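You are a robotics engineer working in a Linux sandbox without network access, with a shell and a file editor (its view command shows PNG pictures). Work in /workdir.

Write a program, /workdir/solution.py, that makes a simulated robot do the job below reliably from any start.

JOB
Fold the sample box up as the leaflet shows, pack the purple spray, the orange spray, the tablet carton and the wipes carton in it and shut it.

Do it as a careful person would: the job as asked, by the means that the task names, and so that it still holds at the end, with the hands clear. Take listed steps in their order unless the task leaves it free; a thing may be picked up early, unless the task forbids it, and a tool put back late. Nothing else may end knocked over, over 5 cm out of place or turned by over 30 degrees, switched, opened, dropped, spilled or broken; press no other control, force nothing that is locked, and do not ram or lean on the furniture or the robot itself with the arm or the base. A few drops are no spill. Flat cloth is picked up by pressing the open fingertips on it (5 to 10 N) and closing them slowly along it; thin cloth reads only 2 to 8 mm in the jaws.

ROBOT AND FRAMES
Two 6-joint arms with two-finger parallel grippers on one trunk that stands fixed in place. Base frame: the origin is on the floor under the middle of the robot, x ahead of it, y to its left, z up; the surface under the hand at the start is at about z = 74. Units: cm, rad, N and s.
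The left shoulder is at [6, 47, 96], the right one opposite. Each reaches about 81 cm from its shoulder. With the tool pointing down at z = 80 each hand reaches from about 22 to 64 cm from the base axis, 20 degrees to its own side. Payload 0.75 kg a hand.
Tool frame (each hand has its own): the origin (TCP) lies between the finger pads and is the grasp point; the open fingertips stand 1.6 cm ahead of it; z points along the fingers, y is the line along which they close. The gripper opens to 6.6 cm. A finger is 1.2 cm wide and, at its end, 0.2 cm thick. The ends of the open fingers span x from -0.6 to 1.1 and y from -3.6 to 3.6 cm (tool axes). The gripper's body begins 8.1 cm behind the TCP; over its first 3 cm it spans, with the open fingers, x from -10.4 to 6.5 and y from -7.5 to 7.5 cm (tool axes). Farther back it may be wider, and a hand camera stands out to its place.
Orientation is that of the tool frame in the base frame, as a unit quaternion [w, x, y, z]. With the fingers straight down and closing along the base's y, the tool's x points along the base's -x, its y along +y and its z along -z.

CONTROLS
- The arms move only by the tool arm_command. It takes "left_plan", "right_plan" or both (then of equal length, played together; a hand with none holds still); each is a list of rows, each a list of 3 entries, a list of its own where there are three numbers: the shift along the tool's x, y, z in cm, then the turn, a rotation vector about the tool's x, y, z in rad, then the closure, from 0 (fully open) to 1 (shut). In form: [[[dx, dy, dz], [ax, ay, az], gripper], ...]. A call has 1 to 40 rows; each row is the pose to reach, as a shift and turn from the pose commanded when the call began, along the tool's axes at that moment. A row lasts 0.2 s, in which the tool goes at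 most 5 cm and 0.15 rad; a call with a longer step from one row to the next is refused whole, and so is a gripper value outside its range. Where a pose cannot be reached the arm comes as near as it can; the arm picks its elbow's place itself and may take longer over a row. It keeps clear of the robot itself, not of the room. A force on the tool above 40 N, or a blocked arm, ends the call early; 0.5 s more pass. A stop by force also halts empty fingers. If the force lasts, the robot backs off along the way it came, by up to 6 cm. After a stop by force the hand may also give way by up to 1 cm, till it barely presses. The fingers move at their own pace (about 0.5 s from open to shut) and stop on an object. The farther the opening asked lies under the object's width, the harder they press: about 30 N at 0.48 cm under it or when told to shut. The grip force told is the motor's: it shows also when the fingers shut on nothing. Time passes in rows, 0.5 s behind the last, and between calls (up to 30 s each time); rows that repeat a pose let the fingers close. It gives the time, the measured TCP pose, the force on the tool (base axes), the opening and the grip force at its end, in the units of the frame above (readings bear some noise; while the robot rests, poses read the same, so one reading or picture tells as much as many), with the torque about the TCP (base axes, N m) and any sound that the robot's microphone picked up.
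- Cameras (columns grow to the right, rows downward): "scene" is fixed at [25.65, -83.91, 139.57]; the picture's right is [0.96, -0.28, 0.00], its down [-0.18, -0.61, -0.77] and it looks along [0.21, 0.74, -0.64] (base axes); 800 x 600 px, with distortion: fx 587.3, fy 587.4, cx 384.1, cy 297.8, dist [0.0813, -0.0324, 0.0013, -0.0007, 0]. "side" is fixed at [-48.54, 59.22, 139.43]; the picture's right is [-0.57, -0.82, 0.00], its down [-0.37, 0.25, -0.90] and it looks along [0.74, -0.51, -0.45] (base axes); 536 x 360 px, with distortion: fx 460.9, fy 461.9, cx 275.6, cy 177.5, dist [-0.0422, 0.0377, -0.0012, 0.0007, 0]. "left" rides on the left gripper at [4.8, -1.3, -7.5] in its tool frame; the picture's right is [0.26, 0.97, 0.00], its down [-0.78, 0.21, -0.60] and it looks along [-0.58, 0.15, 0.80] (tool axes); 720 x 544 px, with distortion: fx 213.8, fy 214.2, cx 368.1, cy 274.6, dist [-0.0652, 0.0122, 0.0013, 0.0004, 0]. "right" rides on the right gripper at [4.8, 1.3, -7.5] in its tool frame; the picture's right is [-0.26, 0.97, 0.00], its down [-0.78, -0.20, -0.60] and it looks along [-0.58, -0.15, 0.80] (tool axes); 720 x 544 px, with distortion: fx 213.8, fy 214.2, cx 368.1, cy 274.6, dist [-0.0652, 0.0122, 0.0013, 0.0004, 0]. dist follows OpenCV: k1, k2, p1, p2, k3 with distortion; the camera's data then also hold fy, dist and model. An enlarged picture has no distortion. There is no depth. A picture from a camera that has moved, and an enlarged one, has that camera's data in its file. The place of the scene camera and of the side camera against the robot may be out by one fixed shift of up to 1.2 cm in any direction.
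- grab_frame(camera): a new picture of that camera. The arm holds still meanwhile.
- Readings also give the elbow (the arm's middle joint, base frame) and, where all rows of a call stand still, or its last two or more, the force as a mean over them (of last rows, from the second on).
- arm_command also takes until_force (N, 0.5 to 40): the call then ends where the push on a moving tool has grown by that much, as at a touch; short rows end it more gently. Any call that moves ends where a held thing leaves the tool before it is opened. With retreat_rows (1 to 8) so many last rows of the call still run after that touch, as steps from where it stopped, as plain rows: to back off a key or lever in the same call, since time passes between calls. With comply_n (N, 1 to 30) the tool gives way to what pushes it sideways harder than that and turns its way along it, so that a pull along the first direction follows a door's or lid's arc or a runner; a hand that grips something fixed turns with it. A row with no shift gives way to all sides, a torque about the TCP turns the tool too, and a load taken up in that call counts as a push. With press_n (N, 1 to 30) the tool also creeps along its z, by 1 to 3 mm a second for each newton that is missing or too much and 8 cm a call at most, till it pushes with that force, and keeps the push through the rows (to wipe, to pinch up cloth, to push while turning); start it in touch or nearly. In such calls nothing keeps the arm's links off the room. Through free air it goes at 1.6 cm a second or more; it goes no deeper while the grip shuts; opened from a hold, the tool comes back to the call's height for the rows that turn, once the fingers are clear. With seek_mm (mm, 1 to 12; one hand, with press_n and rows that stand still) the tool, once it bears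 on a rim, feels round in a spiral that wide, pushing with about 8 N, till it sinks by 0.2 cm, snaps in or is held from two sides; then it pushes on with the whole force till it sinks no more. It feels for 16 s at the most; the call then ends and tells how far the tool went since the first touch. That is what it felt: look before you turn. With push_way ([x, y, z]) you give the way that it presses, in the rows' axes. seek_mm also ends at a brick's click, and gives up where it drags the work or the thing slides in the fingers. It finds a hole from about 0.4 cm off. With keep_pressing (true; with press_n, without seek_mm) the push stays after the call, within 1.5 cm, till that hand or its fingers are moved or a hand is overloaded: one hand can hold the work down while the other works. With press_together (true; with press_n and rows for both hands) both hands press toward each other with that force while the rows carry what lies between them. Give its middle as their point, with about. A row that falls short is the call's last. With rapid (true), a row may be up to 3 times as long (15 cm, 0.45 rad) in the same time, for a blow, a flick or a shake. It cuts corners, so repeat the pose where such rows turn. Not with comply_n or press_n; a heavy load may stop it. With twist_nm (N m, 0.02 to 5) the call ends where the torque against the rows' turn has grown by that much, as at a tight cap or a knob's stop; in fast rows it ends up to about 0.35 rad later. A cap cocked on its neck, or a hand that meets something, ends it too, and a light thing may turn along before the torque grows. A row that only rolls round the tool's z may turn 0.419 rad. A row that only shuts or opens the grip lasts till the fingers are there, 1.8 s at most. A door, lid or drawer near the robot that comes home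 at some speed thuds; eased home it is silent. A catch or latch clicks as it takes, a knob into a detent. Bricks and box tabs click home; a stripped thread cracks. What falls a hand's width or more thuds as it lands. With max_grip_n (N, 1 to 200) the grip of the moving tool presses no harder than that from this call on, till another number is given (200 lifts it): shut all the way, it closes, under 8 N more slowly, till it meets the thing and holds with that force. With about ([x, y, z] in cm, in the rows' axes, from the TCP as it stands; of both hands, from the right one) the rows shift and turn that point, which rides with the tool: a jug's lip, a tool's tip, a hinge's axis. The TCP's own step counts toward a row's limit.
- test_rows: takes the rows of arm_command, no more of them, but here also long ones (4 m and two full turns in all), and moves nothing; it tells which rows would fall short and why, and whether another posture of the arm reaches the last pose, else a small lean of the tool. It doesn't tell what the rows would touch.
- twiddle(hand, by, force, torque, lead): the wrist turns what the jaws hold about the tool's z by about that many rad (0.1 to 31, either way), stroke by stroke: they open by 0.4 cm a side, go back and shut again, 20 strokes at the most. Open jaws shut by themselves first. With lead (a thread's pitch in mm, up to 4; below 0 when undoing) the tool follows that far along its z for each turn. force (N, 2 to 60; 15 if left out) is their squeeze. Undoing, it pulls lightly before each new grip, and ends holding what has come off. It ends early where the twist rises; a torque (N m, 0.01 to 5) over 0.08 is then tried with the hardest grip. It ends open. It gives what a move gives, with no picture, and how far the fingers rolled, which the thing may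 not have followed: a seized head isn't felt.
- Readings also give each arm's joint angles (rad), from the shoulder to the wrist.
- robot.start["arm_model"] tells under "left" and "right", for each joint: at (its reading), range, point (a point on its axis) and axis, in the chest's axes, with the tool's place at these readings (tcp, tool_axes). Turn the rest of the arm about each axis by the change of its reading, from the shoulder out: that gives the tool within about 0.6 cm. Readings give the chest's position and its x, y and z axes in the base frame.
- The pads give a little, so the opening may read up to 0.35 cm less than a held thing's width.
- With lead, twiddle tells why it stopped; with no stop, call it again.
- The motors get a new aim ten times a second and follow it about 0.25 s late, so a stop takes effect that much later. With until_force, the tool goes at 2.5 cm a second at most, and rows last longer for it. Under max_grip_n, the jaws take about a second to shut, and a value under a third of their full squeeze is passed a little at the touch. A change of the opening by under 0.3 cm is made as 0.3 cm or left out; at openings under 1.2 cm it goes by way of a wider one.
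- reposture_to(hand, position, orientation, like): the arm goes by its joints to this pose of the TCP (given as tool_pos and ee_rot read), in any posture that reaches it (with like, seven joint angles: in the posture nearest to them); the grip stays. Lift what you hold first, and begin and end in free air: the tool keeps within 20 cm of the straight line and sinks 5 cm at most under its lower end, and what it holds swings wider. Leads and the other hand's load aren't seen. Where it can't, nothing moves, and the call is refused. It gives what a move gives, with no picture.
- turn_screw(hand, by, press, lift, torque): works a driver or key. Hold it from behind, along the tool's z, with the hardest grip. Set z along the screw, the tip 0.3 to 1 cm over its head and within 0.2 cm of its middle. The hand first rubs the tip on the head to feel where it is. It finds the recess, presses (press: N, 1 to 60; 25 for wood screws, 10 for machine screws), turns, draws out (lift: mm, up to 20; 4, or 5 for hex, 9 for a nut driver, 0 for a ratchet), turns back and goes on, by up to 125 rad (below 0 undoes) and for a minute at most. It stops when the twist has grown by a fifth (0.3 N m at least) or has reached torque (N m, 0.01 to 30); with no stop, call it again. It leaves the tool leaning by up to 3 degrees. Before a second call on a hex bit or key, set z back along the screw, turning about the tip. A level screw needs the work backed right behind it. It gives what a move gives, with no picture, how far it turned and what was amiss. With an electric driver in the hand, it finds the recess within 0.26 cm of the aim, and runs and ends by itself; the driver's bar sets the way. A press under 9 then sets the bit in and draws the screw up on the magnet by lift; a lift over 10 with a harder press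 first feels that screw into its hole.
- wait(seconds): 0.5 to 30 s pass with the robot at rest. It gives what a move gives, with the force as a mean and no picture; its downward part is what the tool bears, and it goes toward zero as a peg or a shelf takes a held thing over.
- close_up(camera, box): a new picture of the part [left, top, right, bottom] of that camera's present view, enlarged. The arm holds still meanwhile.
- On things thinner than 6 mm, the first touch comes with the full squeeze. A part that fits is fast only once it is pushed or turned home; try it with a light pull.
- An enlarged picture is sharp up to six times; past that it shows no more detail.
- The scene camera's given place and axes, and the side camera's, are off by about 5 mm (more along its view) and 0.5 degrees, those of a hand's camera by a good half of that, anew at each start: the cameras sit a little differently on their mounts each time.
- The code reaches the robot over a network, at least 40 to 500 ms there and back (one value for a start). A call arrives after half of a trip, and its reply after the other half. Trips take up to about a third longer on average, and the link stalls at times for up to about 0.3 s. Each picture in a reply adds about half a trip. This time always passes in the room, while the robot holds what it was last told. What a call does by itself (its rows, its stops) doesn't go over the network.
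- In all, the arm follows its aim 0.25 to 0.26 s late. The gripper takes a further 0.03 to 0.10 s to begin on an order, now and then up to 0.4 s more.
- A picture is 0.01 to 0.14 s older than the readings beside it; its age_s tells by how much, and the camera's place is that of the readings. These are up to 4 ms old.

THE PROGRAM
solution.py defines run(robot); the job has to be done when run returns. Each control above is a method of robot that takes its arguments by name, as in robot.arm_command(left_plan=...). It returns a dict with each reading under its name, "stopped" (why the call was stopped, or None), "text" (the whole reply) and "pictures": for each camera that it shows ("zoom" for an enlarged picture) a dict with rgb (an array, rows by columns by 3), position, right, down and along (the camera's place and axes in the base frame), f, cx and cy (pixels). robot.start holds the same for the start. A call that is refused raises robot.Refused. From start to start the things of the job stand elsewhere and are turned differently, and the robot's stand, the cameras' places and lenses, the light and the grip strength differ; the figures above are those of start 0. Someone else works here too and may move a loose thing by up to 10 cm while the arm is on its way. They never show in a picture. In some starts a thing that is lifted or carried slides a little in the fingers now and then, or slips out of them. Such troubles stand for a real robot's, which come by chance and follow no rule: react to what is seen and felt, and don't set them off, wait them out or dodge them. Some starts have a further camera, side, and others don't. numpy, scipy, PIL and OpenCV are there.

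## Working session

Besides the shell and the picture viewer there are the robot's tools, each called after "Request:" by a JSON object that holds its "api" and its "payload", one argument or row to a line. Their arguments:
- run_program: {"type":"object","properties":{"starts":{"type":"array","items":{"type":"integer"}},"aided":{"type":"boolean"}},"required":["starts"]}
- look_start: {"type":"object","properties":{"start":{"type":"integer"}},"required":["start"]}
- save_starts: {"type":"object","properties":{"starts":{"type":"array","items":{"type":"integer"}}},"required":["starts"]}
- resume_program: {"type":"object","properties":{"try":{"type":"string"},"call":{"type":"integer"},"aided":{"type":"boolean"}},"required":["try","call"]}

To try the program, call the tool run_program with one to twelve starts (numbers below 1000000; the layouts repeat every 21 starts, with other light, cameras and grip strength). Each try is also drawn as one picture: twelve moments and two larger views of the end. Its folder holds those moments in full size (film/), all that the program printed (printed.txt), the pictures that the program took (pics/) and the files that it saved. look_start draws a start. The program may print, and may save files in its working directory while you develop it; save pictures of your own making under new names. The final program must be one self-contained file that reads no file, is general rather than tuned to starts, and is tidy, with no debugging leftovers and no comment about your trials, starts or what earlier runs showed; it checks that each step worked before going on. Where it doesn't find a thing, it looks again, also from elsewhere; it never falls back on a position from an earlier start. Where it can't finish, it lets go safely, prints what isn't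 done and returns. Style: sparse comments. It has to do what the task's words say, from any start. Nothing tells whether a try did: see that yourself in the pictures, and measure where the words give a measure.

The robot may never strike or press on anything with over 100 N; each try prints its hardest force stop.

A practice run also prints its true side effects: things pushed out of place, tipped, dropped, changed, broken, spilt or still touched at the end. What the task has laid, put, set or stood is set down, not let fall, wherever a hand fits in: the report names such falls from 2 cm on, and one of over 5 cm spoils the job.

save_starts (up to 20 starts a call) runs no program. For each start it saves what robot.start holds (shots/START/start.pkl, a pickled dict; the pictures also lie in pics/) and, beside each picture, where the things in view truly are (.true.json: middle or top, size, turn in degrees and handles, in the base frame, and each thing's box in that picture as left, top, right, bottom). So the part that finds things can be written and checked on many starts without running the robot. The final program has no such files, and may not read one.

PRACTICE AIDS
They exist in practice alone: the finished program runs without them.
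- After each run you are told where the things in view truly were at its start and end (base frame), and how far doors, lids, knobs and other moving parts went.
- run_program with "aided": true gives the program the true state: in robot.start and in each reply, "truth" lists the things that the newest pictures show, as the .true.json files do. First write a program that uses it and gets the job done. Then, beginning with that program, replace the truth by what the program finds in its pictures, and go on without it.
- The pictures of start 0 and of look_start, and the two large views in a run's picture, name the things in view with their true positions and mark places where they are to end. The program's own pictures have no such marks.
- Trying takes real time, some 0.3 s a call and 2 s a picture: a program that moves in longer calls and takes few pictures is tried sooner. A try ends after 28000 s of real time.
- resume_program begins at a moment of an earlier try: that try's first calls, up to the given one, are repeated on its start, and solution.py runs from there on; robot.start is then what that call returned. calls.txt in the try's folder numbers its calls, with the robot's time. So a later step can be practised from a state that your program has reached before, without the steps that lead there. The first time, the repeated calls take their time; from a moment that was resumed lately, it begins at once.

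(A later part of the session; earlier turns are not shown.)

```bash
cd /workdir && cat src/f_plan.py src/g_moves.py
```

```text
# ---------------------------------------------------------------- choosing and reaching a way to work

Option = namedtuple('Option', 'cost poses folds touches pin args team held', defaults=([], None, None, None, None))
Choice = namedtuple('Choice', 'hand option hold place')
PLATFORM_X, PLATFORM_TOP = 18.5, 88.5
WORK_X, WORK_Y = 58.0, -44.0
LEANS = (0, 12, -12, 24, -24, 34, -34, 42, -42)
DOWN = frame(-UP, EY)
NOTHING = np.zeros((0, 3))


def other(hand):
    return HANDS[hand == 'left']


def attitudes(leans):
    """(lean, orientation) of a hand that points down, leaning and spun every way."""
    return [(lean, about([cosd(heading), sind(heading), 0], lean) @ about(UP, spin) @ DOWN) for lean in leans
            for heading in range(0, 360 if lean else 1, 45) for spin in range(0, 360, 45)]


def hand_corners(pose):
    return np.vstack([finger_corners(pose.w), HOUSING_POINTS]) @ pose.R.T + pose.p


def shifted(pose, by):
    return pose._replace(p=pose.p + by, push=(0, 0, 0))


def lifted(pose, height, load=NOTHING):
    """The pose raised till no part of the hand is lower than height, nor its load much lower."""
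    lowest = min(hand_corners(pose)[:, 2].min(), (load @ pose.R[2]).min(initial=99) + pose.p[2] + 0.9)
    return shifted(pose, UP * max(0.0, height - lowest))


def hand_gap(pose, points):
    return min(housing_gap(pose, points), finger_gap(pose, points))


def standing(point, R, w=0.0):
    """The pose whose fingertips just stand on point."""
    pose = Pose(point - R @ [TIP_X, 0, TIP_Z], R, w)
    return shifted(pose, UP * (point[2] - (finger_corners(w) @ R[2]).min() - pose.p[2]))


class Planner:
    """Picks the hands, their leans and, if need be, a better place for the box; takes the hands there."""

    def __init__(self, body):
        self.body = body
        self.box = self.home = self.table_edge = None
        self.goods, self.packed, self.things, self.platform = {}, {}, NOTHING, PLATFORM_X
        self.caution, self.failed, self.barred, self.nudge = 0.0, [], [], dict.fromkeys(HANDS, 0.0)

    def clear_height(self):
        return 7.8 if self.body.load else max(self.box.top, 4.0) + 2.5

    def hover(self, pose):
        return lifted(pose, self.clear_height())

    def clears_box(self, option):
        others = [n for n in PANELS if n not in option.touches]
        steps = list(zip(option.poses, option.folds))
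        for pose, folds in (steps[0], steps[-1]):
            steps += [(blend(pose, self.hover(pose), f), folds) for f in (0.25, 0.5, 0.75)]
        for pose, folds in steps:
            box = self.box.folded(folds)
            raised = box.points(others)
            if ((HOUSING_POINTS @ pose.R[2]).min() + pose.p[2] < 1.3 or housing_gap(pose, box.points()) < 0.8
                    or finger_gap(pose, raised[raised[:, 2] > 0.5]) < 0.3):
                return False
        return True

    def in_room(self, points, far=WORK_X):
        """Whether the points stay over the near part of the table or over ground that the blank has covered."""
        X, Y, height = self.home.local(points).T
        x, y = points[:, 0] - 0.4 * height, points[:, 1] + 1.3 * height
        return (((x < far) & (y > WORK_Y)) | ((X - 0.4 * height < 15.5) & (Y + 1.3 * height > -33.5) & (y > WORK_Y - 4))).all()

    def clears_room(self, poses):
        return all(self.in_room(hand_corners(pose)) and hand_gap(pose, self.things) > 0.5 for pose in poses)

    def peak(self, hand, poses):
        """The greatest force that will be read on the way through the poses."""
        arm = self.body.arm[hand]
        q = arm.solve(np.array([a.p for a in poses]), np.array([a.R for a in poses]))
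        return arm.reading(q[1:], np.clip(np.diff(q, axis=0) / 0.002, -1, 1), np.array([a.push for a in poses[1:]])).max()

    def strain(self, hand, poses, origins, turns):
        """For each place of the box, how near the arm comes to its stops and to a stop by force (inf: beyond)."""
        arm = self.body.arm[hand]
        p, push = [np.array([getattr(a, part) for a in poses], float) @ turns.transpose(0, 2, 1) for part in ('p', 'push')]
        q = arm.solve(p + origins[:, None], turns[:, None] @ np.array([a.R for a in poses]))
        slack, steps = arm.slack(q).min(1), np.diff(q, axis=1)
        cost, fit = np.full(len(q), np.inf), (slack > 0.06) & (np.abs(steps) < 2.0).all((1, 2))
        if fit.any():
            q, push, ways = q[fit], push[fit], np.clip(steps[fit] / 0.015, -1, 1)
            lesser = np.minimum(np.abs(push[:, :-1]), np.abs(push[:, 1:])) * np.sign(push[:, 1:])
            peak = np.hstack([arm.reading(q[:, :-1], ways, lesser), arm.reading(q[:, 1:], ways, push[:, 1:]),
                              arm.reading(q[:, [0, -1]], np.array([0, 1, -1, 0, 0.5, 0]), 0)]).max(1)
            cost[fit] = ((np.maximum(0.25 - slack[fit], 0) * 6) ** 2 + (np.maximum(peak + self.caution - 28, 0) / 4) ** 3
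                         + np.where(peak < 40, 0, np.inf))
        return cost

    def places(self):
        """Places for the box on ground that it has covered or toward the robot; it can be turned by a raised wall."""
        box, found = self.box, []
        outline = box.points()
        outline = np.vstack([outline[ConvexHull(outline[:, :2]).vertices], outline[::12]])
        yaws = [yaw for yaw in range(-36, 37, 12) if self.raised_walls() and 5 < abs(yaw - box.yaw) < 42]
        for x, y, yaw in itertools.product(np.arange(-14, 13, 2), np.arange(-12, 13, 3), [box.yaw] + yaws):
            there = Box(box.x + x, box.y + y, yaw, box.angles)
            points = there.world(outline)
            if any(np.linalg.norm(there.origin - a.origin) + abs(yaw - a.yaw) / 4 < 3.5 for a in self.barred):
                continue
            if ((x or y or yaw != box.yaw) and there.x > self.table_edge + 5 and points[:, 0].min() > 12
                    and points[:, 1].max() < max(self.home.y + 20, 12) and self.in_room(points)
                    and (not len(self.things) or cKDTree(self.things[:, :2]).query(points[:, :2])[0].min() > 1.5)):
                found.append(there)
        return found

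    def raised_walls(self):
        return [mark for mark in '+-' if self.box.angles['side' + mark] > 66]

    def ranked(self, hand, options, places, toll):
        """(cost for each place of the box, option, its poses from hover to hover) of those in reach, the cheapest first."""
        origins, turns = np.array([box.origin for box in places]), np.array([box.R for box in places])
        found = []
        for option in options:
            poses = [self.hover(option.poses[0]), *option.poses, self.hover(option.poses[-1])]
            cost = option.cost + toll + self.strain(hand, poses, origins, turns)
            cost += 3 * sum(hand == who and np.trace(R.T @ poses[0].R) > 2.97 for who, R in self.failed)
            if option.pin is not None:
                cost[turns[:, 0] @ option.pin + origins[:, 0] < self.table_edge + 1] = np.inf
            if np.isfinite(cost.min()):
                corners = np.vstack([hand_corners(pose) for pose in poses])
                low = corners[corners[:, 2] < PLATFORM_TOP - TABLE]
                cost[(low @ turns[:, 0].T).min(0, initial=99) + origins[:, 0] < self.platform] = np.inf
            if np.isfinite(cost.min()):
                found.append((cost, option, poses))
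        return sorted(found, key=lambda entry: entry[0].min())

    def choose(self, options, hands=HANDS, holds=None, may_shift=True):
        """The best way to do one of the options, with the other hand at one of the holds if any are given."""
        verdicts = {}
        cost, choice = self.search(options, hands, holds, [self.box], verdicts)
        if cost > 2.5 and may_shift:
            choice = self.search(options, hands, holds, self.places(), verdicts, cost)[1] or choice
        if not choice:
            raise Trouble('no hand can get there')
        return choice

    def search(self, options, hands, holds, places, verdicts, best=np.inf):
        toll = np.array([0 if box is self.box else 2 + 0.1 * np.linalg.norm(box.origin - self.box.origin)
                         + 0.02 * abs(box.yaw - self.box.yaw) for box in places])
        pairs = []
        for hand in hands if places else ():
            work = self.ranked(hand, options, places, toll)
            rest = self.ranked(other(hand), holds, places, 0) if holds is not None and work else [(0 * toll, None, [])]
            costs = np.array([b[0] for b in rest]).reshape(-1, len(places))
            pairs += [(least, hand, a, b) for a in work for b, least in zip(rest, (a[0] + costs).min(1)) if least < best]

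        def usable(option):
            if id(option) not in verdicts:
                verdicts[id(option)] = option is None or self.clears_box(option)
            return verdicts[id(option)]

        choice, patience = None, 4000
        for least, hand, (cost, option, poses), (more, hold, held) in sorted(pairs, key=lambda pair: pair[0]):
            if least >= best or not patience:
                break
            if hold and hold.team != option.team or not (usable(option) and usable(hold)):
                continue
            patience -= 1
            if hold and any(hands_gap(a, b) < 2.0 for b in held[:2] for a in poses[:option.held][::-1]):
                continue
            cost = cost + more
            for k in np.argsort(cost)[:30]:
                if cost[k] < best and self.clears_room(places[k].poses(poses + held)):
                    best, choice = cost[k], Choice(hand, option, hold, places[k])
        return best, choice

    def go(self, hand, poses, step=2.0, **options):
        """Move through poses that are given in the box's frame."""
        self.body.move({hand: [a._replace(p=a.p + UP * self.nudge[hand]) for a in self.box.poses(poses)]}, step, **options)

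    def route(self, hand, goal):
        """A way to a pose in free air, by the joints and over the box."""
        arm = self.body.arm[hand]
        height = TABLE + (self.clear_height() if self.box else 15.0) - 0.3
        load = self.body.load.get(hand, NOTHING)
        start = lifted(self.body.pose(hand), height, load)
        a, b = arm.solve(start.p, start.R), arm.solve(goal.p, goal.R)
        if min(arm.slack(a), arm.slack(b)) < 0:
            raise Trouble(f'the {hand} arm cannot get over the box')
        steps = np.linspace(0, 1, int(np.abs(b - a).max() / 0.24) + 2)[1:-1]
        return [start] + [lifted(Pose(*arm.place(a + (b - a) * f), start.w + (goal.w - start.w) * f), height, load)
                          for f in steps] + [goal]

    def travel(self, hand, goal):
        arm, self.nudge[hand] = self.body.arm[hand], 0.0
        for tries_left in (2, 1, 0):
            self.body.rezero(hand)
            try:
                return self.body.move({hand: self.route(hand, goal)}, step=3.8, swing=0.125)
            except Stopped as why:
                if not tries_left or 'passed its limit' not in str(why):
                    raise
                print(why) #DEBUG
                self.draw_in(hand)
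            finally:
                arm.trail = []

    def draw_in(self, hand):
        """Raise the arm and bend it, one joint at a time, since their friction adds up in a stretched arm."""
        arm = self.body.arm[hand]
        for change in np.diag([0, -0.22, 0.26, 0, 0, 0])[1:3]:
            self.body.rezero(hand)
            self.body.move({hand: [Pose(*arm.place(arm.q + change * f), arm.want.w) for f in (0.25, 0.5, 0.75, 1)]}, 3.8)

    def park(self, hand):
        """Take the hand aside, with its camera on the work."""
        side = self.body.arm[hand].side
        goal = Pose(np.array([26.0, 36.0 * side, 97.0]), about(EY, -16) @ about(EX, -42 * side) @ DOWN)
        if np.linalg.norm(self.body.pose(hand).p - goal.p) > 3:
            self.travel(hand, goal)

    def make_way(self, hand, goal):
        there = self.body.pose(other(hand))
        if min(hands_gap(a, there) for a in self.route(hand, goal)) < 2.0:
            self.park(other(hand))

    def come_over(self, hand, pose):
        """Bring the hand over a pose that is given in the box's frame; the other one makes way if need be."""
        goal = self.box.poses([self.hover(pose)])[0]
        self.make_way(hand, goal)
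        self.travel(hand, goal)


# ---------------------------------------------------------------- the moves that fold card

PIN_FORCE, HOLD_FORCE, MOST_TILT = 22.0, 18.0, 46.0
YIELD, SET = 15.0, 0.62
FRONT_CHAIN = ['front', 'rim', 'inner']
LOCKED = {'front': 90.0, 'rim': 79.0, 'inner': 100.0}


def rest_of(bent):
    """Where a crease comes to rest after it has been bent that far."""
    return SET * max(bent - YIELD, 0)


class Section:
    """A cut across a chain of parallel creases: s runs outward from the first one, h up from the table."""

    def __init__(self, chain, along, lean, side):
        self.chain, self.along, self.lean, self.side = chain, along, lean, side
        panel = PANELS[chain[0]]
        self.out = panel.out
        self.axis = np.cross(self.out, UP)
        self.foot = panel.hinge * [1, 1, 0] + self.axis * along
        last = PANEL_POINTS[chain[-1]] - self.foot
        self.lengths = np.diff([(PANELS[name].hinge - self.foot) @ self.out for name in chain]
                               + [(last[np.abs(last @ self.axis) < 0.8] @ self.out).max()])

    def faces(self, angles):
        """Points (panel, face, place along it, s and h) on the outer and the inner face of each panel."""
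        a = np.cumsum([angles[name] for name in self.chain])
        ways, normals = np.column_stack([cosd(a), sind(a)]), np.column_stack([-sind(a), cosd(a)])
        spans = ways * self.lengths[:, None]
        middles = (np.cumsum(spans, 0) - spans + [0, CARD / 2])[:, None] + np.linspace(0, 1, 49)[:, None] * spans[:, None]
        return np.stack([middles + normals[:, None] * face for face in (-CARD / 2, CARD / 2)], 1)

    def place(self, tip, tilt, w, force=0.0, finger=-1):
        """The pose with the inner (-1) or the outer (1) fingertip at tip."""
        R = about(self.axis, tilt) @ about(self.out, self.lean) @ frame(-UP, self.out * self.side)
        return tip_pose(self.foot + self.out * tip[0] + UP * tip[1], R, w, finger * self.side, -UP * force)

    @staticmethod
    def reach(points, tip, tilt):
        """How far points are from the inner fingertip along the jaws and up the finger."""
        s, h = (np.reshape(points, (-1, 2)) - tip).T
        return s * cosd(tilt) + h * sind(tilt), h * cosd(tilt) - s * sind(tilt)

    def width(self, points, tip, tilt):
        """The opening at which the outer finger touches."""
        across, up = self.reach(points, tip, tilt)
        return (across - TIP_THICK - FACE_LEAN * np.maximum(up, 0))[up > -0.05].max(initial=0)


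class Stroke(Section):
    """One finger pins the panel beside a crease; the other takes the flap's edge and the hand rolls over the pin."""
    LEVEL = -2.4

    def __init__(self, box, chain, goal, along, lean=0, side=1):
        super().__init__(chain, along, lean, side)
        self.name, self.start = chain[0], box.angles[chain[0]]
        faces = self.faces(box.angles)
        self.flat, self.extra = self.start < 7, 0.0
        self.pin = np.array([max(faces[..., 0].max() + (0.1 if self.flat else 0.8) - OPEN - TIP_THICK, 0.45 - self.lengths[0]), CARD])
        self.course = self.plan_course(max(goal, self.start + 2.0))
        self.bent = self.course[-1][0]

    def plan_course(self, goal):
        """(fold, tilt, opening) such that the edge never has to slide up the finger."""
        depth = self.reach(self.faces({self.name: self.start})[0, 0, -1], self.pin, self.LEVEL)[1][0]
        course, tilt = [], self.LEVEL
        for angle in np.linspace(self.start, goal, int((goal - self.start) / 4) + 2):
            faces = self.faces({self.name: angle})[0]
            span = faces[0, -1] - self.pin
            left = depth * np.interp(angle - self.start, (0, 50), (1, 0.85))
            sticking = np.degrees(np.arctan2(span[1], span[0]) - np.arcsin(min(left / np.hypot(*span), 1)))
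            if sticking > (31 if self.flat else 40 + 9 * (angle > 105)):
                break
            tilt = min(max(tilt, sticking, angle - 85), MOST_TILT)
            across, up = self.reach(faces, self.pin, tilt)
            if course and (across + FACE_LEAN * up)[up > 0].min(initial=9) < 0.5:
                break
            course.append((angle, tilt, self.width(faces, self.pin, tilt)))
        return course

    def pose(self, tilt, w, force=0.0, inward=0.0):
        return self.place(self.pin, tilt, w)._replace(push=-UP * force - self.out * inward)

    def beside(self, gap):
        """The outer fingertip stands on the table that far from the flat flap's edge."""
        return self.place((self.lengths[0] + TIP_THICK + gap, 0), self.LEVEL - 1.5, OPEN, finger=1)

    def pressed(self, angle, tilt, w, tighter=0.0):
        """The push is least while the hand rolls far over, where the arm's friction adds most to it."""
        force = np.interp(angle, (70, 110), (PIN_FORCE - 1, 17)) + self.extra
        pose = self.pose(tilt, w, force, np.interp(angle, (20, 90), (3, 1.5)))
        return pose._replace(w=w - tighter)

    def way_out(self, w):
        tilt = self.course[-1][1]
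        if self.bent < 100:
            return [self.pose(tilt, min(w + more, OPEN), 12) for more in (0.3, 0.6, 0.9)]
        return [self.pose(tilt, max(w, 4.0), 10), self.pose(min(tilt, 26), OPEN, 6)]

    def option(self, cost, lean, side):
        self.lean, self.side = lean, side
        keys = [(self.start, self.LEVEL, OPEN), self.course[len(self.course) // 2], self.course[-1]]
        return Option(cost, [self.pressed(*key) for key in keys] + self.way_out(self.course[-1][2])[-1:],
                      [{self.name: a} for a in [key[0] for key in keys] + [max(rest_of(self.bent), self.start)]],
                      [self.name, PANELS[self.name].parent], self.foot + self.out * self.pin[0], (self.along, lean, side))


class Prise(Section):
    """The outer finger, leaning back like a ramp, slips under the front flap and lifts it."""
    TILT, DEPTH, RAMP = -40, 1.6, 54

    def __init__(self, along, lean, side):
        super().__init__(FRONT_CHAIN, along, lean, side)
        self.states = [{'front': a, 'rim': min(a / 2, 12), 'inner': min(a / 2, 12)} for a in np.linspace(7, 58, 13)]
        tips = [np.array([11.2, 0.15]), np.array([9.3, 0.15])]
        for state in self.states:
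            steep = max(sum(state.values()), self.RAMP)
            tips.append(self.faces(state)[-1, 0, -1] - self.DEPTH * np.array([cosd(steep), sind(steep)]) + [0.16, -0.13])
        self.poses = [self.place(tip, self.TILT, 5.0, finger=1) for tip in tips]
        self.states = [{}, {}] + self.states

    def option(self, cost, team):
        keys = [0, 1, 8, -1]
        return Option(cost, [self.poses[k] for k in keys], [self.states[k] for k in keys], FRONT_CHAIN, None, self, team=team)


class Roll(Section):
    """The inner finger takes the inner wall over; the outer one follows behind the front wall, at the gap."""
    # front fold, top fold, tilt, depth, gap, push
    KEYS = [(55, 25, -26, 1.6, -9, 6), (86, 34, -22, 1.5, -9, 6), (85, 64, -16, 1.3, 0.6, 12), (84, 95, -10, 1.2, 0.6, 13),
            (86, 122, -4, 1.2, 0.3, 14), (89, 150, 5, 1.2, 0, 8), (91, 180, 5, 1.2, 0, 0)]

    def __init__(self, box, along, lean, side):
        super().__init__(FRONT_CHAIN, along, lean, side)
        front, top = box.angles['front'], box.angles['rim'] + box.angles['inner']
        keys = [(front, top, -26, 1.5, -9, 0)] + [key for key in self.KEYS if key[0] + key[1] > front + top + 15]
        self.poses, self.states = [], []
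        for f in np.linspace(0, len(keys) - 1, 5 * len(keys) - 4):
            front, top, tilt, depth, gap, push = [np.interp(f, range(len(keys)), column) for column in zip(*keys)]
            state = {'front': front, 'rim': min(0.75 * top, 90), 'inner': max(0.25 * top, top - 90)}
            faces, steep = self.faces(state), max(front + top, 112 + tilt)
            tip = faces[-1, 0, -1] - depth * np.array([cosd(steep), sind(steep)]) - [TIP_THICK * (steep > 180), 0]
            pose = self.place(tip, tilt, np.clip(self.width(faces, tip, tilt) + gap, 0.3, OPEN))
            self.poses.append(pose._replace(push=push * (UP * cosd(steep) - self.out * sind(steep))))
            self.states.append(state)
        self.poses.insert(0, shifted(self.poses[0], self.out * 1.2))
        self.states.insert(0, self.states[0])

    def option(self, cost):
        keys = [0, *range(6, len(self.poses), 5)]
        return Option(cost, [self.poses[k] for k in keys], [self.states[k] for k in keys],
                      FRONT_CHAIN + ['fore ear+', 'fore ear-'], None, self)


def lid_state(total):
    back = np.interp(total, (50, 100), (50, 90)) if total > 50 else total
    return {'back': back, 'lid': total - back}


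class Lift:
    """The hand takes a wing, which pivots between the fingertips, and draws the back wall up by it."""

    def __init__(self, box, mark, side, top, tilt):
        self.args, wing, sign = (mark, side, top, tilt), 'wing' + mark, int(mark + '1')
        self.states, self.poses = [], []
        for f in np.linspace(0, 1, 19):
            state = {'back': box.angles['back'] * (1 - f) + top * f, 'lid': box.angles['lid'] * (1 - f) + 3 * f}
            point = box.folded(state).at(wing, [11.3 * sign, -19.8, CARD / 2])
            R = about(-EX, tilt * f - 10 * (1 - f)) @ frame(-UP, EX * side)
            outward = UP * sind(state['back']) - EY * cosd(state['back'])
            self.states.append(state)
            self.poses.append(Pose(point - R @ [TIP_X, 0, TIP_Z], R, 0.0, 2 * outward))

    def option(self, cost):
        keys = [0, 9, 18, 10]
        return Option(cost, [self.poses[k]._replace(w=2.5 * (k in (0, 10))) for k in keys], [self.states[k] for k in keys],
                      ['wing' + self.args[0]], None, self.args, team=self.args[2])


class Push(Section):
    """Shut fingers take the lid over from behind, then back the box while its flap is tucked in."""
    AJAR = 150

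    def __init__(self, box, lean, side, tilt):
        super().__init__(['back', 'lid'], 0, lean, side)
        self.tilt, self.lid = tilt, box.angles['lid']
        self.start = min(box.angles['back'] + self.lid - 9, self.AJAR - 20)
        self.first = shifted(self.pose(self.start), self.out * 3.0)

    def state(self, total):
        lid = max(lid_state(total)['lid'], self.lid)
        return {'back': total - lid, 'lid': lid}

    def pose(self, total, force=0.0):
        tilt = np.interp(total, (50, 110), (self.tilt, -32))
        steep, depth = max(total, 112 + tilt), np.interp(total, (40, 95, 118), (3.8, 3.0, 6.0))
        tip = self.faces(self.state(total))[1, 0, -1] - depth * np.array([cosd(steep), sind(steep)])
        return self.place(tip + [0.2 * sind(steep), 0], tilt, 0.0)._replace(
            push=force * (UP * cosd(total) - self.out * sind(total)))

    def sweep(self, start, end):
        return [self.pose(total, 2) for total in np.linspace(start, end, int((end - start) / 4) + 2)]

    def behind(self, s, h=4.2, force=0.0):
        return self.place((s, h), -32, 0.0)._replace(push=-self.out * force)

    def option(self, cost):
        keys = np.linspace(self.start, self.AJAR, 4).tolist()
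        return Option(cost, [self.first] + [self.pose(a) for a in keys] + [self.behind(0.2)],
                      [{}] + [self.state(a) for a in keys + [self.AJAR]], ['back', 'lid', 'flap'], None, self)


class Tuck(Section):
    """The hand holds the box by its rim, then straddles the lid's edge and steers the flap in behind the front wall."""
    TILT, SPAN, ON_FLAP = -29, 3.5, -30.6

    def __init__(self, box, lean, side, tilt):
        super().__init__(['front'], 0, lean, side)
        self.box, self.tilt, rest = box, tilt, box.angles['flap']
        self.rim = self.place((-0.35, 5.15), tilt, 0.0, HOLD_FORCE, finger=1)
        self.ready = self.place((4.0, 13.0), -40, self.SPAN, finger=1)
        self.catch = [self.pose(Push.AJAR, rest, gap=2.0), self.pose(Push.AJAR, rest), self.pose(Push.AJAR + 2, rest + 4, 2)]
        self.keys = [(Push.AJAR + 2, rest + 4, 2), (155, max(85, rest + 4), 4), (158, 104, 6), (168, 104, 6)]

    def pose(self, total, flap, force=0.0, gap=0.0):
        there = self.box.folded({**lid_state(total), 'flap': flap})
        _, y, h = there.at('flap', [0, self.ON_FLAP, -gap - TIP_THICK])
        return self.place((y - self.foot[1], h), self.TILT, self.SPAN, finger=1)._replace(push=there.frames['flap'][0][:, 2] * force)

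    def on_lid(self, total, force=0.0, gap=0.0):
        _, y, h = self.box.folded(lid_state(total)).at('lid', [0, -25.3, -gap - 0.1])
        return self.place((y - self.foot[1], h), np.interp(total, (168, 171, 180), (self.TILT, -15, 4)), self.SPAN, force)

    def option(self, cost):
        return Option(cost, [self.rim, self.ready, self.catch[0], self.pose(*self.keys[-1]), self.on_lid(180, 10)],
                      [{}] + [lid_state(Push.AJAR)] * 2 + [{**lid_state(total), 'flap': 108} for total in (168, 180)],
                      ['lid', 'flap', 'rim', 'front', 'inner'], None, self)


def ear_pose(box, ear, angle, R, gap=0.0):
    """The pose in which the shut fingers touch an ear from outside when it stands at that angle."""
    panel, there = PANELS[ear], box.folded({ear: angle})
    point = there.at(ear, [np.sign(panel.hinge[0]) * 12.55, panel.hinge[1] + panel.out[1] * 4.2, 0])
    outward = -there.frames[ear][0][:, 2]
    pose = standing(point, R)
    tip = finger_corners(0)[finger_corners(0)[:, 2] > 0] @ R.T + pose.p
    upper = finger_corners(0)[finger_corners(0)[:, 2] == FINGER[4, 2]] @ R.T + pose.p
    part = 1.5 / np.maximum(upper[:, 2] - tip[:, 2], 1.5)
    shape = np.vstack([tip, tip + (upper - tip) * part[:, None]])
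    return shifted(pose, outward * (gap - ((shape - point) @ outward).min()))


def floor_holds(spots, folds=({},)):
    """Ways to press on the box's floor with shut fingers."""
    return [Option((lean / 40) ** 2 + 0.2 * rank, [standing(np.array([*spot, CARD]), R)._replace(push=-UP * HOLD_FORCE)]
                   * len(folds), folds, pin=np.array([*spot, 0.0]))
            for rank, spot in enumerate(spots) for lean, R in attitudes((0, 18, 32, 44))]


def wall_grips(marks, tilt):
    """Ways to take a side wall between the fingers."""
    found = []
    for mark, along, lean, side in itertools.product(marks, (0, -3, 3), LEANS, (1, -1)):
        cut = Section(['side' + mark], along, lean, side)
        R = about(cut.axis, tilt) @ about(cut.out, lean) @ frame(-UP, cut.out * side)
        pose = standing(cut.foot - cut.out * 2 * sind(tilt) + UP * 2.0, R)._replace(w=5.0)
        found.append(Option((lean / 30) ** 2, [pose, shifted(pose, UP * 3)], [{}], cut.chain, team=mark))
    return found
```

```bash
cd /workdir && cat src/i_work.py src/j_fold.py
```

```text
# ---------------------------------------------------------------- working on the box

class Worker:
    """What folding and packing have in common: getting ready, pressing, moving the box and getting over a failed move."""

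    def __init__(self, eyes):
        self.eyes, self.plan, self.body = eyes, eyes.plan, eyes.body
        self.chosen, self.worked = (HANDS[1], DOWN), []

    def see(self, hand, expected=()):
        """Look what has become of the creases that have been worked."""
        self.plan.box = self.plan.box.folded(dict(expected))
        self.eyes.look(hand, self.worked)
        self.worked = []

    def prepare(self, make_options, hands=HANDS, make_holds=lambda: None, drags=3):
        """Choose how to work, move the box if that helps, come over the place and look once more."""
        self.eyes.watch_goods()
        self.plan.barred = []
        for drags_left in range(drags, -3, -1):
            choice = self.plan.choose(make_options(), hands, make_holds(), drags_left > 0)
            if choice.place is not self.plan.box:
                self.drag(choice.place)
                continue
            before, self.chosen = self.plan.box, (choice.hand, choice.option.poses[0].R)
            if choice.hold:
                self.plan.come_over(other(choice.hand), choice.hold.poses[0])
            else:
                self.plan.park(other(choice.hand))
            self.plan.come_over(choice.hand, choice.option.poses[0])
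            self.see(choice.hand)
            if np.linalg.norm(self.plan.box.origin - before.origin) < 1.0:
                self.plan.come_over(choice.hand, choice.option.poses[0])
                if choice.hold:
                    self.plan.come_over(other(choice.hand), choice.hold.poses[0])
                return choice
        raise Trouble('the box does not stay where it is put')

    def attempt(self, action, *args):
        """Do a step; if it goes wrong, get both hands clear and look again."""
        try:
            return action(*args)
        except Trouble as why:
            print(why)
            self.plan.platform += 1.5 * ("robot's body" in str(why))
            self.plan.caution = min(self.plan.caution + 0.7 * ('passed its limit' in str(why)), 4.0)
            self.plan.failed.append(self.chosen)
            for hand in (self.chosen[0], other(self.chosen[0])):
                self.get_clear(hand)
            self.see(self.chosen[0])

    def until(self, done, action, tries):
        self.plan.failed = []
        for _ in range(tries):
            if done():
                return True
            self.attempt(action)
        return done()

    def get_clear(self, hand):
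        """Go back along the way that the hand has come, then up."""
        arm = self.body.arm[hand]
        trail = arm.trail
        for _ in range(4):
            self.body.rezero(hand)
            here = self.body.pose(hand)
            apart = [np.linalg.norm(a.p - here.p) + 10 * angle_between(a, here) for a in trail]
            trail = trail[:np.argmin(apart)] if trail else []
            back = [here] + [a._replace(w=max(a.w, here.w), push=np.multiply(a.push, 0.5)) for a in trail[::-2]]
            try:
                return self.body.move({hand: back + [lifted(back[-1], TABLE + self.plan.clear_height())]})
            except Trouble as why:
                print(why)
            finally:
                arm.trail = []

    def come_down(self, hand, pose, stop=0.8):
        self.body.arm[hand].trail = []
        self.plan.go(hand, [self.plan.hover(pose), shifted(pose, UP * (stop + 1.5)), shifted(pose, UP * stop)], 3.0)

    def feel(self, hand, way):
        """Go that way and feel for what is under its end; the hand's next poses are shifted to suit."""
        self.plan.go(hand, [shifted(pose, 0) for pose in way] + [way[-1]._replace(push=-UP * 7)], step=0.5)
        miss = self.body.pose(hand).p[2] - self.body.arm[hand].want.p[2]
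        note(f'   miss {hand} {miss:.2f}') #DEBUG
        if miss > 0.75:
            raise Stopped(f'the {hand} hand has come down on something')
        self.plan.nudge[hand] = np.clip(miss, -0.45, 0.45)

    def press(self, hand, pose, force, wide=None):
        """Press on the card under a pose; the hand may come down more widely open."""
        self.come_down(hand, wide or pose, 0.5 if wide else 0.8)
        self.feel(hand, [shifted(pose, UP * 0.3)] * 2 * bool(wide) + [pose])
        self.plan.go(hand, [pose._replace(push=-UP * force)], step=0.5)

    def hold_down(self, choice, force=HOLD_FORCE):
        self.press(other(choice.hand), choice.hold.poses[0], force)

    def let_up(self, hand):
        pose = self.body.arm[hand].want
        self.body.arm[hand].trail = []
        self.body.move({hand: [shifted(pose, UP * 0.6), lifted(pose, TABLE + self.plan.clear_height())]}, 3.0)
        self.body.arm[hand].trail = []

    def drag(self, place):
        """Move the box by a raised wall or, as long as there is none, by pressing on its floor."""
        box, walls = self.plan.box, self.plan.raised_walls()
        grips = wall_grips(walls, 0) if walls else [
            Option((lean / 30) ** 2, [standing(UP * CARD, about(UP, spin) @ about(EY, lean) @ DOWN, 5.0)._replace(push=-UP * 9)], [{}])
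            for spin, lean in itertools.product(range(0, 360, 45), LEANS)]
        options = [grip._replace(poses=[grip.poses[0], box.local_pose(place.poses(grip.poses)[0])]) for grip in grips]
        choice = self.plan.search(options, HANDS, None, [box], {})[1]
        if not choice:
            return self.plan.barred.append(place)
        hand, option, *_ = choice
        start, self.chosen = option.poses[0], (hand, option.poses[0].R)
        self.plan.park(other(hand))
        self.plan.come_over(hand, start)
        self.see(hand)
        self.plan.come_over(hand, start)
        end = self.plan.box.local_pose(place.poses([start])[0])
        if walls:
            self.worked = ['side' + option.team] if self.plan.box.angles['front'] < 80 else []
            self.come_down(hand, start)
            self.plan.go(hand, [start] + [start._replace(w=0.0)] * 2 + [end._replace(w=0.0)] * 2 + [end] * 2, 1.5, max_grip_n=200)
        else:
            self.press(hand, start, 9)
            self.plan.go(hand, [end], step=1.0)
        self.plan.box = Box(place.x, place.y, place.yaw, self.plan.box.angles)
        self.let_up(hand)
        self.see(hand)
        note(f' drag {hand} to ({place.x:.1f},{place.y:.1f},{place.yaw:.0f})', ['side+', 'side-']) #DEBUG


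# ---------------------------------------------------------------- folding

SIDES, FORE_EARS, REAR_EARS, WINGS = [[name + '+', name + '-'] for name in ('side', 'fore ear', 'rear ear', 'wing')]


class Folder(Worker):
    def angle(self, *names):
        return sum(self.plan.box.angles[name] for name in names)

    def stroke(self, name, spots, goal):
        """Roll a flap toward the angle goal, as far as one stroke goes."""
        def options():
            strokes = [Stroke(self.plan.box, [name], goal, along) for along in spots]
            return [stroke.option(0.1 * rank + (lean / (12 if stroke.flat else 30)) ** 2, lean, side)
                    for rank, stroke in enumerate(strokes) for lean in LEANS for side in (1, -1)]

        hand, option, *_ = self.prepare(options)
        stroke, go = Stroke(self.plan.box, [name], goal, *option.args), self.plan.go
        peak = self.plan.peak(hand, self.plan.box.poses([stroke.pressed(*key) for key in stroke.course]))
        stroke.extra = np.clip(33 - self.plan.caution - peak, -5, 6)
        wide = stroke.pose(stroke.LEVEL, OPEN)
        near = wide if stroke.flat else stroke.pose(stroke.LEVEL, stroke.course[0][2] + 0.2)
        ears = [ear for ear in CREASES if PANELS[ear].parent == name and stroke.bent > 135]
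        self.worked = [name] + ears
        note(f'stroke {hand} {name} {option.args} plan {stroke.bent:.0f} peak {peak:.0f}') #DEBUG
        self.press(hand, near, PIN_FORCE + stroke.extra, None if stroke.flat else wide)
        # as the jaws close about their middle, the pin takes the card along
        stroke.foot = stroke.foot + stroke.out * (near.w - stroke.course[0][2]) / 2
        if stroke.flat:
            biting = [(0, stroke.LEVEL + more, stroke.course[0][2]) for more in (0, 0, 0, 0.5, 1.0, 1.6, 2.4)]
            grip = 46 / stroke.lengths[0] + min(len(self.plan.failed), 4)
            go(hand, [stroke.pressed(*key)._replace(w=4.6) for key in biting + stroke.course[2:]], max_grip_n=grip)
        else:
            early = [stroke.pressed(*key, 0.6) for key in stroke.course if key[0] - key[1] < 70]
            late = [stroke.pressed(*key, 0.2) for key in stroke.course[len(early):]]
            for poses, grip in ((early[:1] * 3 + early, 5.5), (late, 28)):
                if poses:
                    go(hand, poses, max_grip_n=grip)
        note(f'  op {self.body.opening(hand)}({stroke.course[-1][2]:.2f}) {self.body.squeeze(hand):.0f}N', [name]) #DEBUG
        self.body.arm[hand].want = self.body.arm[hand].want._replace(w=self.body.opening(hand))
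        go(hand, stroke.way_out(self.body.opening(hand)), max_grip_n=200)
        self.let_up(hand)
        self.see(hand, {name: max(rest_of(stroke.bent), stroke.start)})
        if self.angle(name) < min(stroke.start + 3, 7):
            self.plan.failed.append(self.chosen)
        return stroke.bent

    def crease(self, name, low, high, bend, most):
        """Bend a crease again and again, but no farther than most, till it rests between low and high degrees."""
        wanted, self.plan.failed, utmost = (low + high) / 2, [], 0
        goal = min(wanted / SET + YIELD, most - 6)
        for _ in range(12):
            if self.angle(name) >= low or utmost == 2:
                break
            if (self.attempt(bend, goal) or 0) > goal - 3:
                utmost += goal == most
                goal = min(goal + (wanted - self.angle(name)) / SET, most)
        if self.angle(name) < low - 15:
            raise Trouble(f'the {name} does not stay up')

    def raise_flap(self, name, spots, low, high):
        self.crease(name, low, high, lambda goal: self.stroke(name, spots, goal), 171)

    def sweep_ear(self, ear, goal):
        """One hand holds the floor down; the other's shut fingers take the ear round."""
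        def sweep(R, count):
            box = self.plan.box
            angles = np.linspace(box.angles[ear], goal, count)
            return [ear_pose(box, ear, angles[0], R, 0.9)] + [ear_pose(box, ear, a, R) for a in angles[1:]], angles

        def options():
            found = []
            for lean, R in attitudes((0, 18, 32)):
                poses, angles = sweep(R, 4)
                found.append(Option((lean / 30) ** 2, poses, [{ear: a} for a in angles], [ear, PANELS[ear].parent], None, R))
            return found

        end = PANELS[ear].out[1]
        spots = [(0, -end * 4), (-np.sign(PANELS[ear].hinge[0]) * 4, -end * 3), (0, -end * 7), (0, 0)]
        choice = self.prepare(options, HANDS, lambda: floor_holds(spots))
        self.worked = [PANELS[ear].parent, ear]
        note(f'sweep {choice.hand} {ear} plan {goal:.0f}') #DEBUG
        self.hold_down(choice)
        poses, angles = sweep(choice.option.args, 16)
        self.come_down(choice.hand, poses[0])
        self.plan.go(choice.hand, poses, step=1.0)
        note('  bent', self.worked) #DEBUG
        self.plan.go(choice.hand, [a for a, angle in zip(poses, angles) if angle > rest_of(goal) - 25][::-1], step=1.5)
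        self.let_up(choice.hand)
        self.let_up(other(choice.hand))
        self.see(choice.hand, {ear: rest_of(goal)})
        return goal

    def fold_ear(self, ear, low=85):
        self.crease(ear, low, 108, lambda goal: self.sweep_ear(ear, goal), 183)

    def straighten(self, side):
        """Pinch a side wall upright."""
        hand, option, *_ = self.prepare(lambda: wall_grips(side[-1], 3))
        grip, self.worked = option.poses[0], [side]
        note(f'straighten {hand} {side}') #DEBUG
        self.come_down(hand, grip)
        self.plan.go(hand, [grip, grip._replace(w=0.0), grip._replace(w=0.0), grip], max_grip_n=200)
        self.let_up(hand)
        self.see(hand, {side: 89})

    def prise_front(self):
        """One hand lifts the box by a side wall, so that the other gets a finger under the front flap."""
        def options():
            return [Prise(along * sign, lean, side).option((lean / 30) ** 2 + (8 - along) / 3, mark)
                    for mark, sign in (('+', 1), ('-', -1)) for along in (8.0, 2.5) for lean in LEANS[:7] for side in (1, -1)]

        choice = self.prepare(options, HANDS, lambda: wall_grips('+-', 0))
        hand, holder, poses, go = choice.hand, other(choice.hand), choice.option.args.poses, self.plan.go
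        self.worked = ['front'] + SIDES
        note(f'prise {hand} {choice.hold.team} {choice.option.args.along} {choice.option.args.lean}') #DEBUG
        self.come_down(hand, poses[0])
        go(hand, poses[:1])
        grip = choice.hold.poses[0]
        self.come_down(holder, grip)
        shut = grip._replace(w=0.0)
        go(holder, [grip, shut, shut, shifted(shut, UP * 2.8)], step=1.0, max_grip_n=200)
        go(hand, poses[1:2], step=0.7)
        go(holder, [shut, shut._replace(push=-UP * 14)], step=1.0)
        note('  down', FRONT_CHAIN + SIDES) #DEBUG
        go(hand, poses[2:], step=1.0)
        note('  up', FRONT_CHAIN + SIDES + FORE_EARS) #DEBUG
        go(hand, poses[-2:4:-1] + [shifted(poses[5], EY * 2.5)], step=1.5)
        self.let_up(hand)
        go(holder, [shut, grip, grip])
        self.let_up(holder)
        self.see(hand, {'front': rest_of(58)})

    def roll_front(self):
        """Take the front wall up and the inner wall over, and press it down till its tabs click."""
        def options():
            return [Roll(self.plan.box, 0, lean, side).option((lean / 30) ** 2) for lean in LEANS for side in (1, -1)]

        choice = self.prepare(options, HANDS, lambda: floor_holds([(0, -3), (0, -5.5), (4, -3), (-4, -3)]))
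        hand, chosen, go, clicks = choice.hand, choice.option.args, self.plan.go, self.body.clicks
        roll = Roll(self.plan.box, chosen.along, chosen.lean, chosen.side)
        self.worked = FRONT_CHAIN + SIDES + FORE_EARS
        note(f'roll {hand} {chosen.lean}') #DEBUG
        self.hold_down(choice, PIN_FORCE)
        self.come_down(hand, roll.poses[0])
        for first in range(2, len(roll.poses), 5):
            go(hand, roll.poses[first:first + 5], step=1.0, max_grip_n=30)
            note(f'  op {self.body.opening(hand)} {self.body.squeeze(hand):.0f}N', self.worked) #DEBUG
        pinch = roll.poses[-1]._replace(w=0.3)
        go(hand, [pinch] * 3)
        go(hand, [pinch] * 3, max_grip_n=10)
        for force, depth in ((13, 0), (18, 0.3), (22, 0.7), (22, 1.2)):
            go(hand, [shifted(pinch, -UP * depth)._replace(push=-UP * force)] * 2)
            note(f'  seat op {self.body.opening(hand)} clicks {self.body.clicks}', FRONT_CHAIN) #DEBUG
            if self.body.clicks >= clicks + 2:
                self.worked = []
                self.plan.box = self.plan.box.folded({**LOCKED, **dict.fromkeys(SIDES + FORE_EARS, 90.0)})
                break
        go(hand, [shifted(pinch, -UP * depth)._replace(w=2.4)] * 2, max_grip_n=200)
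        self.let_up(hand)
        self.let_up(other(hand))
        self.see(hand, {'front': 50, 'rim': 54, 'inner': 59} if self.worked else {})

    def close_front(self):
        for side in SIDES:
            if self.angle(side) < 86:
                self.attempt(self.straighten, side)
        if self.angle('front') < 12:
            self.prise_front()
        else:
            self.roll_front()

    def lift_lid(self):
        """Bend the back wall's crease, so that it is the first to give when the lid is pushed."""
        def options():
            return [Lift(self.plan.box, mark, side, top, top - less).option(((88 - top) / 8) ** 2 + (top - less) / 30)
                    for mark, side, top, less in itertools.product('+-', (1, -1), (88, 78, 68), (62, 54, 46))]

        def holds():
            return [hold._replace(team=top) for top in (88, 78, 68)
                    for hold in floor_holds([(0, -2), (-5, -1), (5, -1), (-5.5, 2), (5.5, 2)], [{}, {'back': top, 'lid': 5}, {}])]

        choice = self.prepare(options, HANDS, holds)
        hand, go = choice.hand, self.plan.go
        lift, self.worked = Lift(self.plan.box, *choice.option.args), ['back', 'lid']
        note(f'lift {hand} {lift.args}') #DEBUG
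        self.hold_down(choice)
        grip = shifted(lift.poses[0], 0)
        self.come_down(hand, grip._replace(w=2.5))
        go(hand, [grip._replace(w=2.5)] + [grip] * 5, max_grip_n=12)
        go(hand, lift.poses, step=1.5)
        note(f'  top op {self.body.opening(hand)}', self.worked + WINGS + REAR_EARS) #DEBUG
        loose = shifted(lift.poses[10], 0)._replace(w=2.5)
        go(hand, lift.poses[:9:-1], step=1.5)
        go(hand, [loose, loose, shifted(loose, -loose.R[:, 2] * 4)], step=1.5, max_grip_n=200)
        self.plan.box = self.plan.box.folded({'back': rest_of(lift.args[2]) - 15})
        self.let_up(hand)
        self.let_up(other(hand))
        self.see(hand)

    def pushes(self):
        return [Push(self.plan.box, lean, side, tilt).option((lean / 30) ** 2 + (tilt + 55) / 20)
                for lean in LEANS[:7] for side in (1, -1) for tilt in (-55, -45)]

    def tucks(self):
        return [Tuck(self.plan.box, lean, side, tilt).option((lean / 30) ** 2 + abs(tilt + 46) / 10)
                for lean in LEANS[:7] for side in (1, -1) for tilt in (-46, -54)]

    def place_for_shutting(self):
        """Move the box, while it is empty, to where its lid can be shut."""
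        self.eyes.watch_goods()
        self.plan.barred = []
        for _ in range(4):
            place = self.plan.choose(self.pushes(), ['right'], self.tucks()).place
            if place is self.plan.box:
                break
            self.drag(place)
        return True

    def push_lid(self):
        """The right hand takes the lid over and then backs the box; the left one tucks the flap in and presses the lid home."""
        choice = self.prepare(self.pushes, ['right'], self.tucks)
        go, chosen, tuck, poses = self.plan.go, choice.option.args, choice.hold.args, self.plan.box.poses
        push, self.worked = Push(self.plan.box, chosen.lean, chosen.side, chosen.tilt), ['back', 'lid', 'flap']
        note(f'push {chosen.lean} {chosen.tilt} {tuck.lean} {tuck.tilt}', self.worked + WINGS + REAR_EARS) #DEBUG
        self.hold_down(choice)
        self.come_down('right', push.first)
        go('right', push.sweep(push.start, Push.AJAR), step=1.5)
        note('  ajar', self.worked + WINGS) #DEBUG
        go('left', [shifted(tuck.rim, UP * 0.4), shifted(tuck.rim, [0, 3.5, 2.0]), tuck.ready])
        self.plan.nudge['left'] = 0.0
        go('left', tuck.catch, step=1.0)
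        go('right', [push.place((-5.0, 12.0), -32, 0.0), push.behind(1.5, 8.0), push.behind(1.5), push.behind(0.3)], step=1.5)
        note('  caught', self.worked) #DEBUG
        trim = np.zeros(3)
        for keys in (tuck.keys[1:3], tuck.keys[3:]):
            way = [tuck.pose(*key) for key in keys]
            for _ in range(3):
                self.body.move({'left': poses([pose._replace(p=pose.p + trim) for pose in way]),
                                'right': poses([push.behind(0.15, force=3.5)])}, step=0.5)
                way = way[-1:]
                short = np.minimum(way[0].p - self.plan.box.local(self.body.pose('left').p), 0) * [0, 1, 1]
                note(f'  tuck {short}', self.worked) #DEBUG
                if short.min() > -0.25:
                    break
                trim = trim + 0.7 * short
        self.body.move({'left': poses([tuck.on_lid(total, 4) for total in (169, 171, 174)]), 'right': poses([push.behind(0.3)])}, step=0.5)
        note('  rolled', self.worked) #DEBUG
        go('left', [tuck.on_lid(180, 7)], step=1.0)
        go('left', [tuck.on_lid(182, 12)] * 2)
        note('  pressed', self.worked + WINGS) #DEBUG
        go('right', [push.behind(2.0), push.behind(4.0, 14.0)])
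        go('left', [tuck.on_lid(180), tuck.on_lid(180, gap=7)], step=1.0)
        self.plan.box = self.plan.box.folded({**lid_state(180), 'flap': 86})
        for hand in HANDS:
            self.plan.park(hand)
        self.body.read(self.body.robot.wait(seconds=10))
        self.worked = ['lid']
        self.see('left')

    def fold(self):
        """The leaflet's steps up to the open box."""
        for side in SIDES:
            self.raise_flap(side, (0, 3, -3, 5.5, -5.5), 87, 101)
        for ear in FORE_EARS + REAR_EARS:
            self.fold_ear(ear)
        if not self.until(lambda: self.angle('front') > 84 and self.angle('rim', 'inner') > 168, self.close_front, 7):
            raise Trouble('the front wall does not lock')
        for wing in WINGS:
            self.raise_flap(wing, (0, 2, -2), 86, 98)
        # a flap that springs back this far rubs on the front wall, which is what keeps the lid shut
        self.raise_flap('flap', (0, 3, -3), 54, 68)
        self.until(lambda: self.angle('back', 'lid') > 22, self.lift_lid, 4)
        if not any(self.attempt(self.place_for_shutting) for _ in range(3)):
            raise Trouble('the box cannot be put where its lid can be shut')

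    def shut(self):
        if not self.until(lambda: self.angle('back', 'lid') > 175, self.push_lid, 5):
            raise Trouble('the lid does not stay shut')
```

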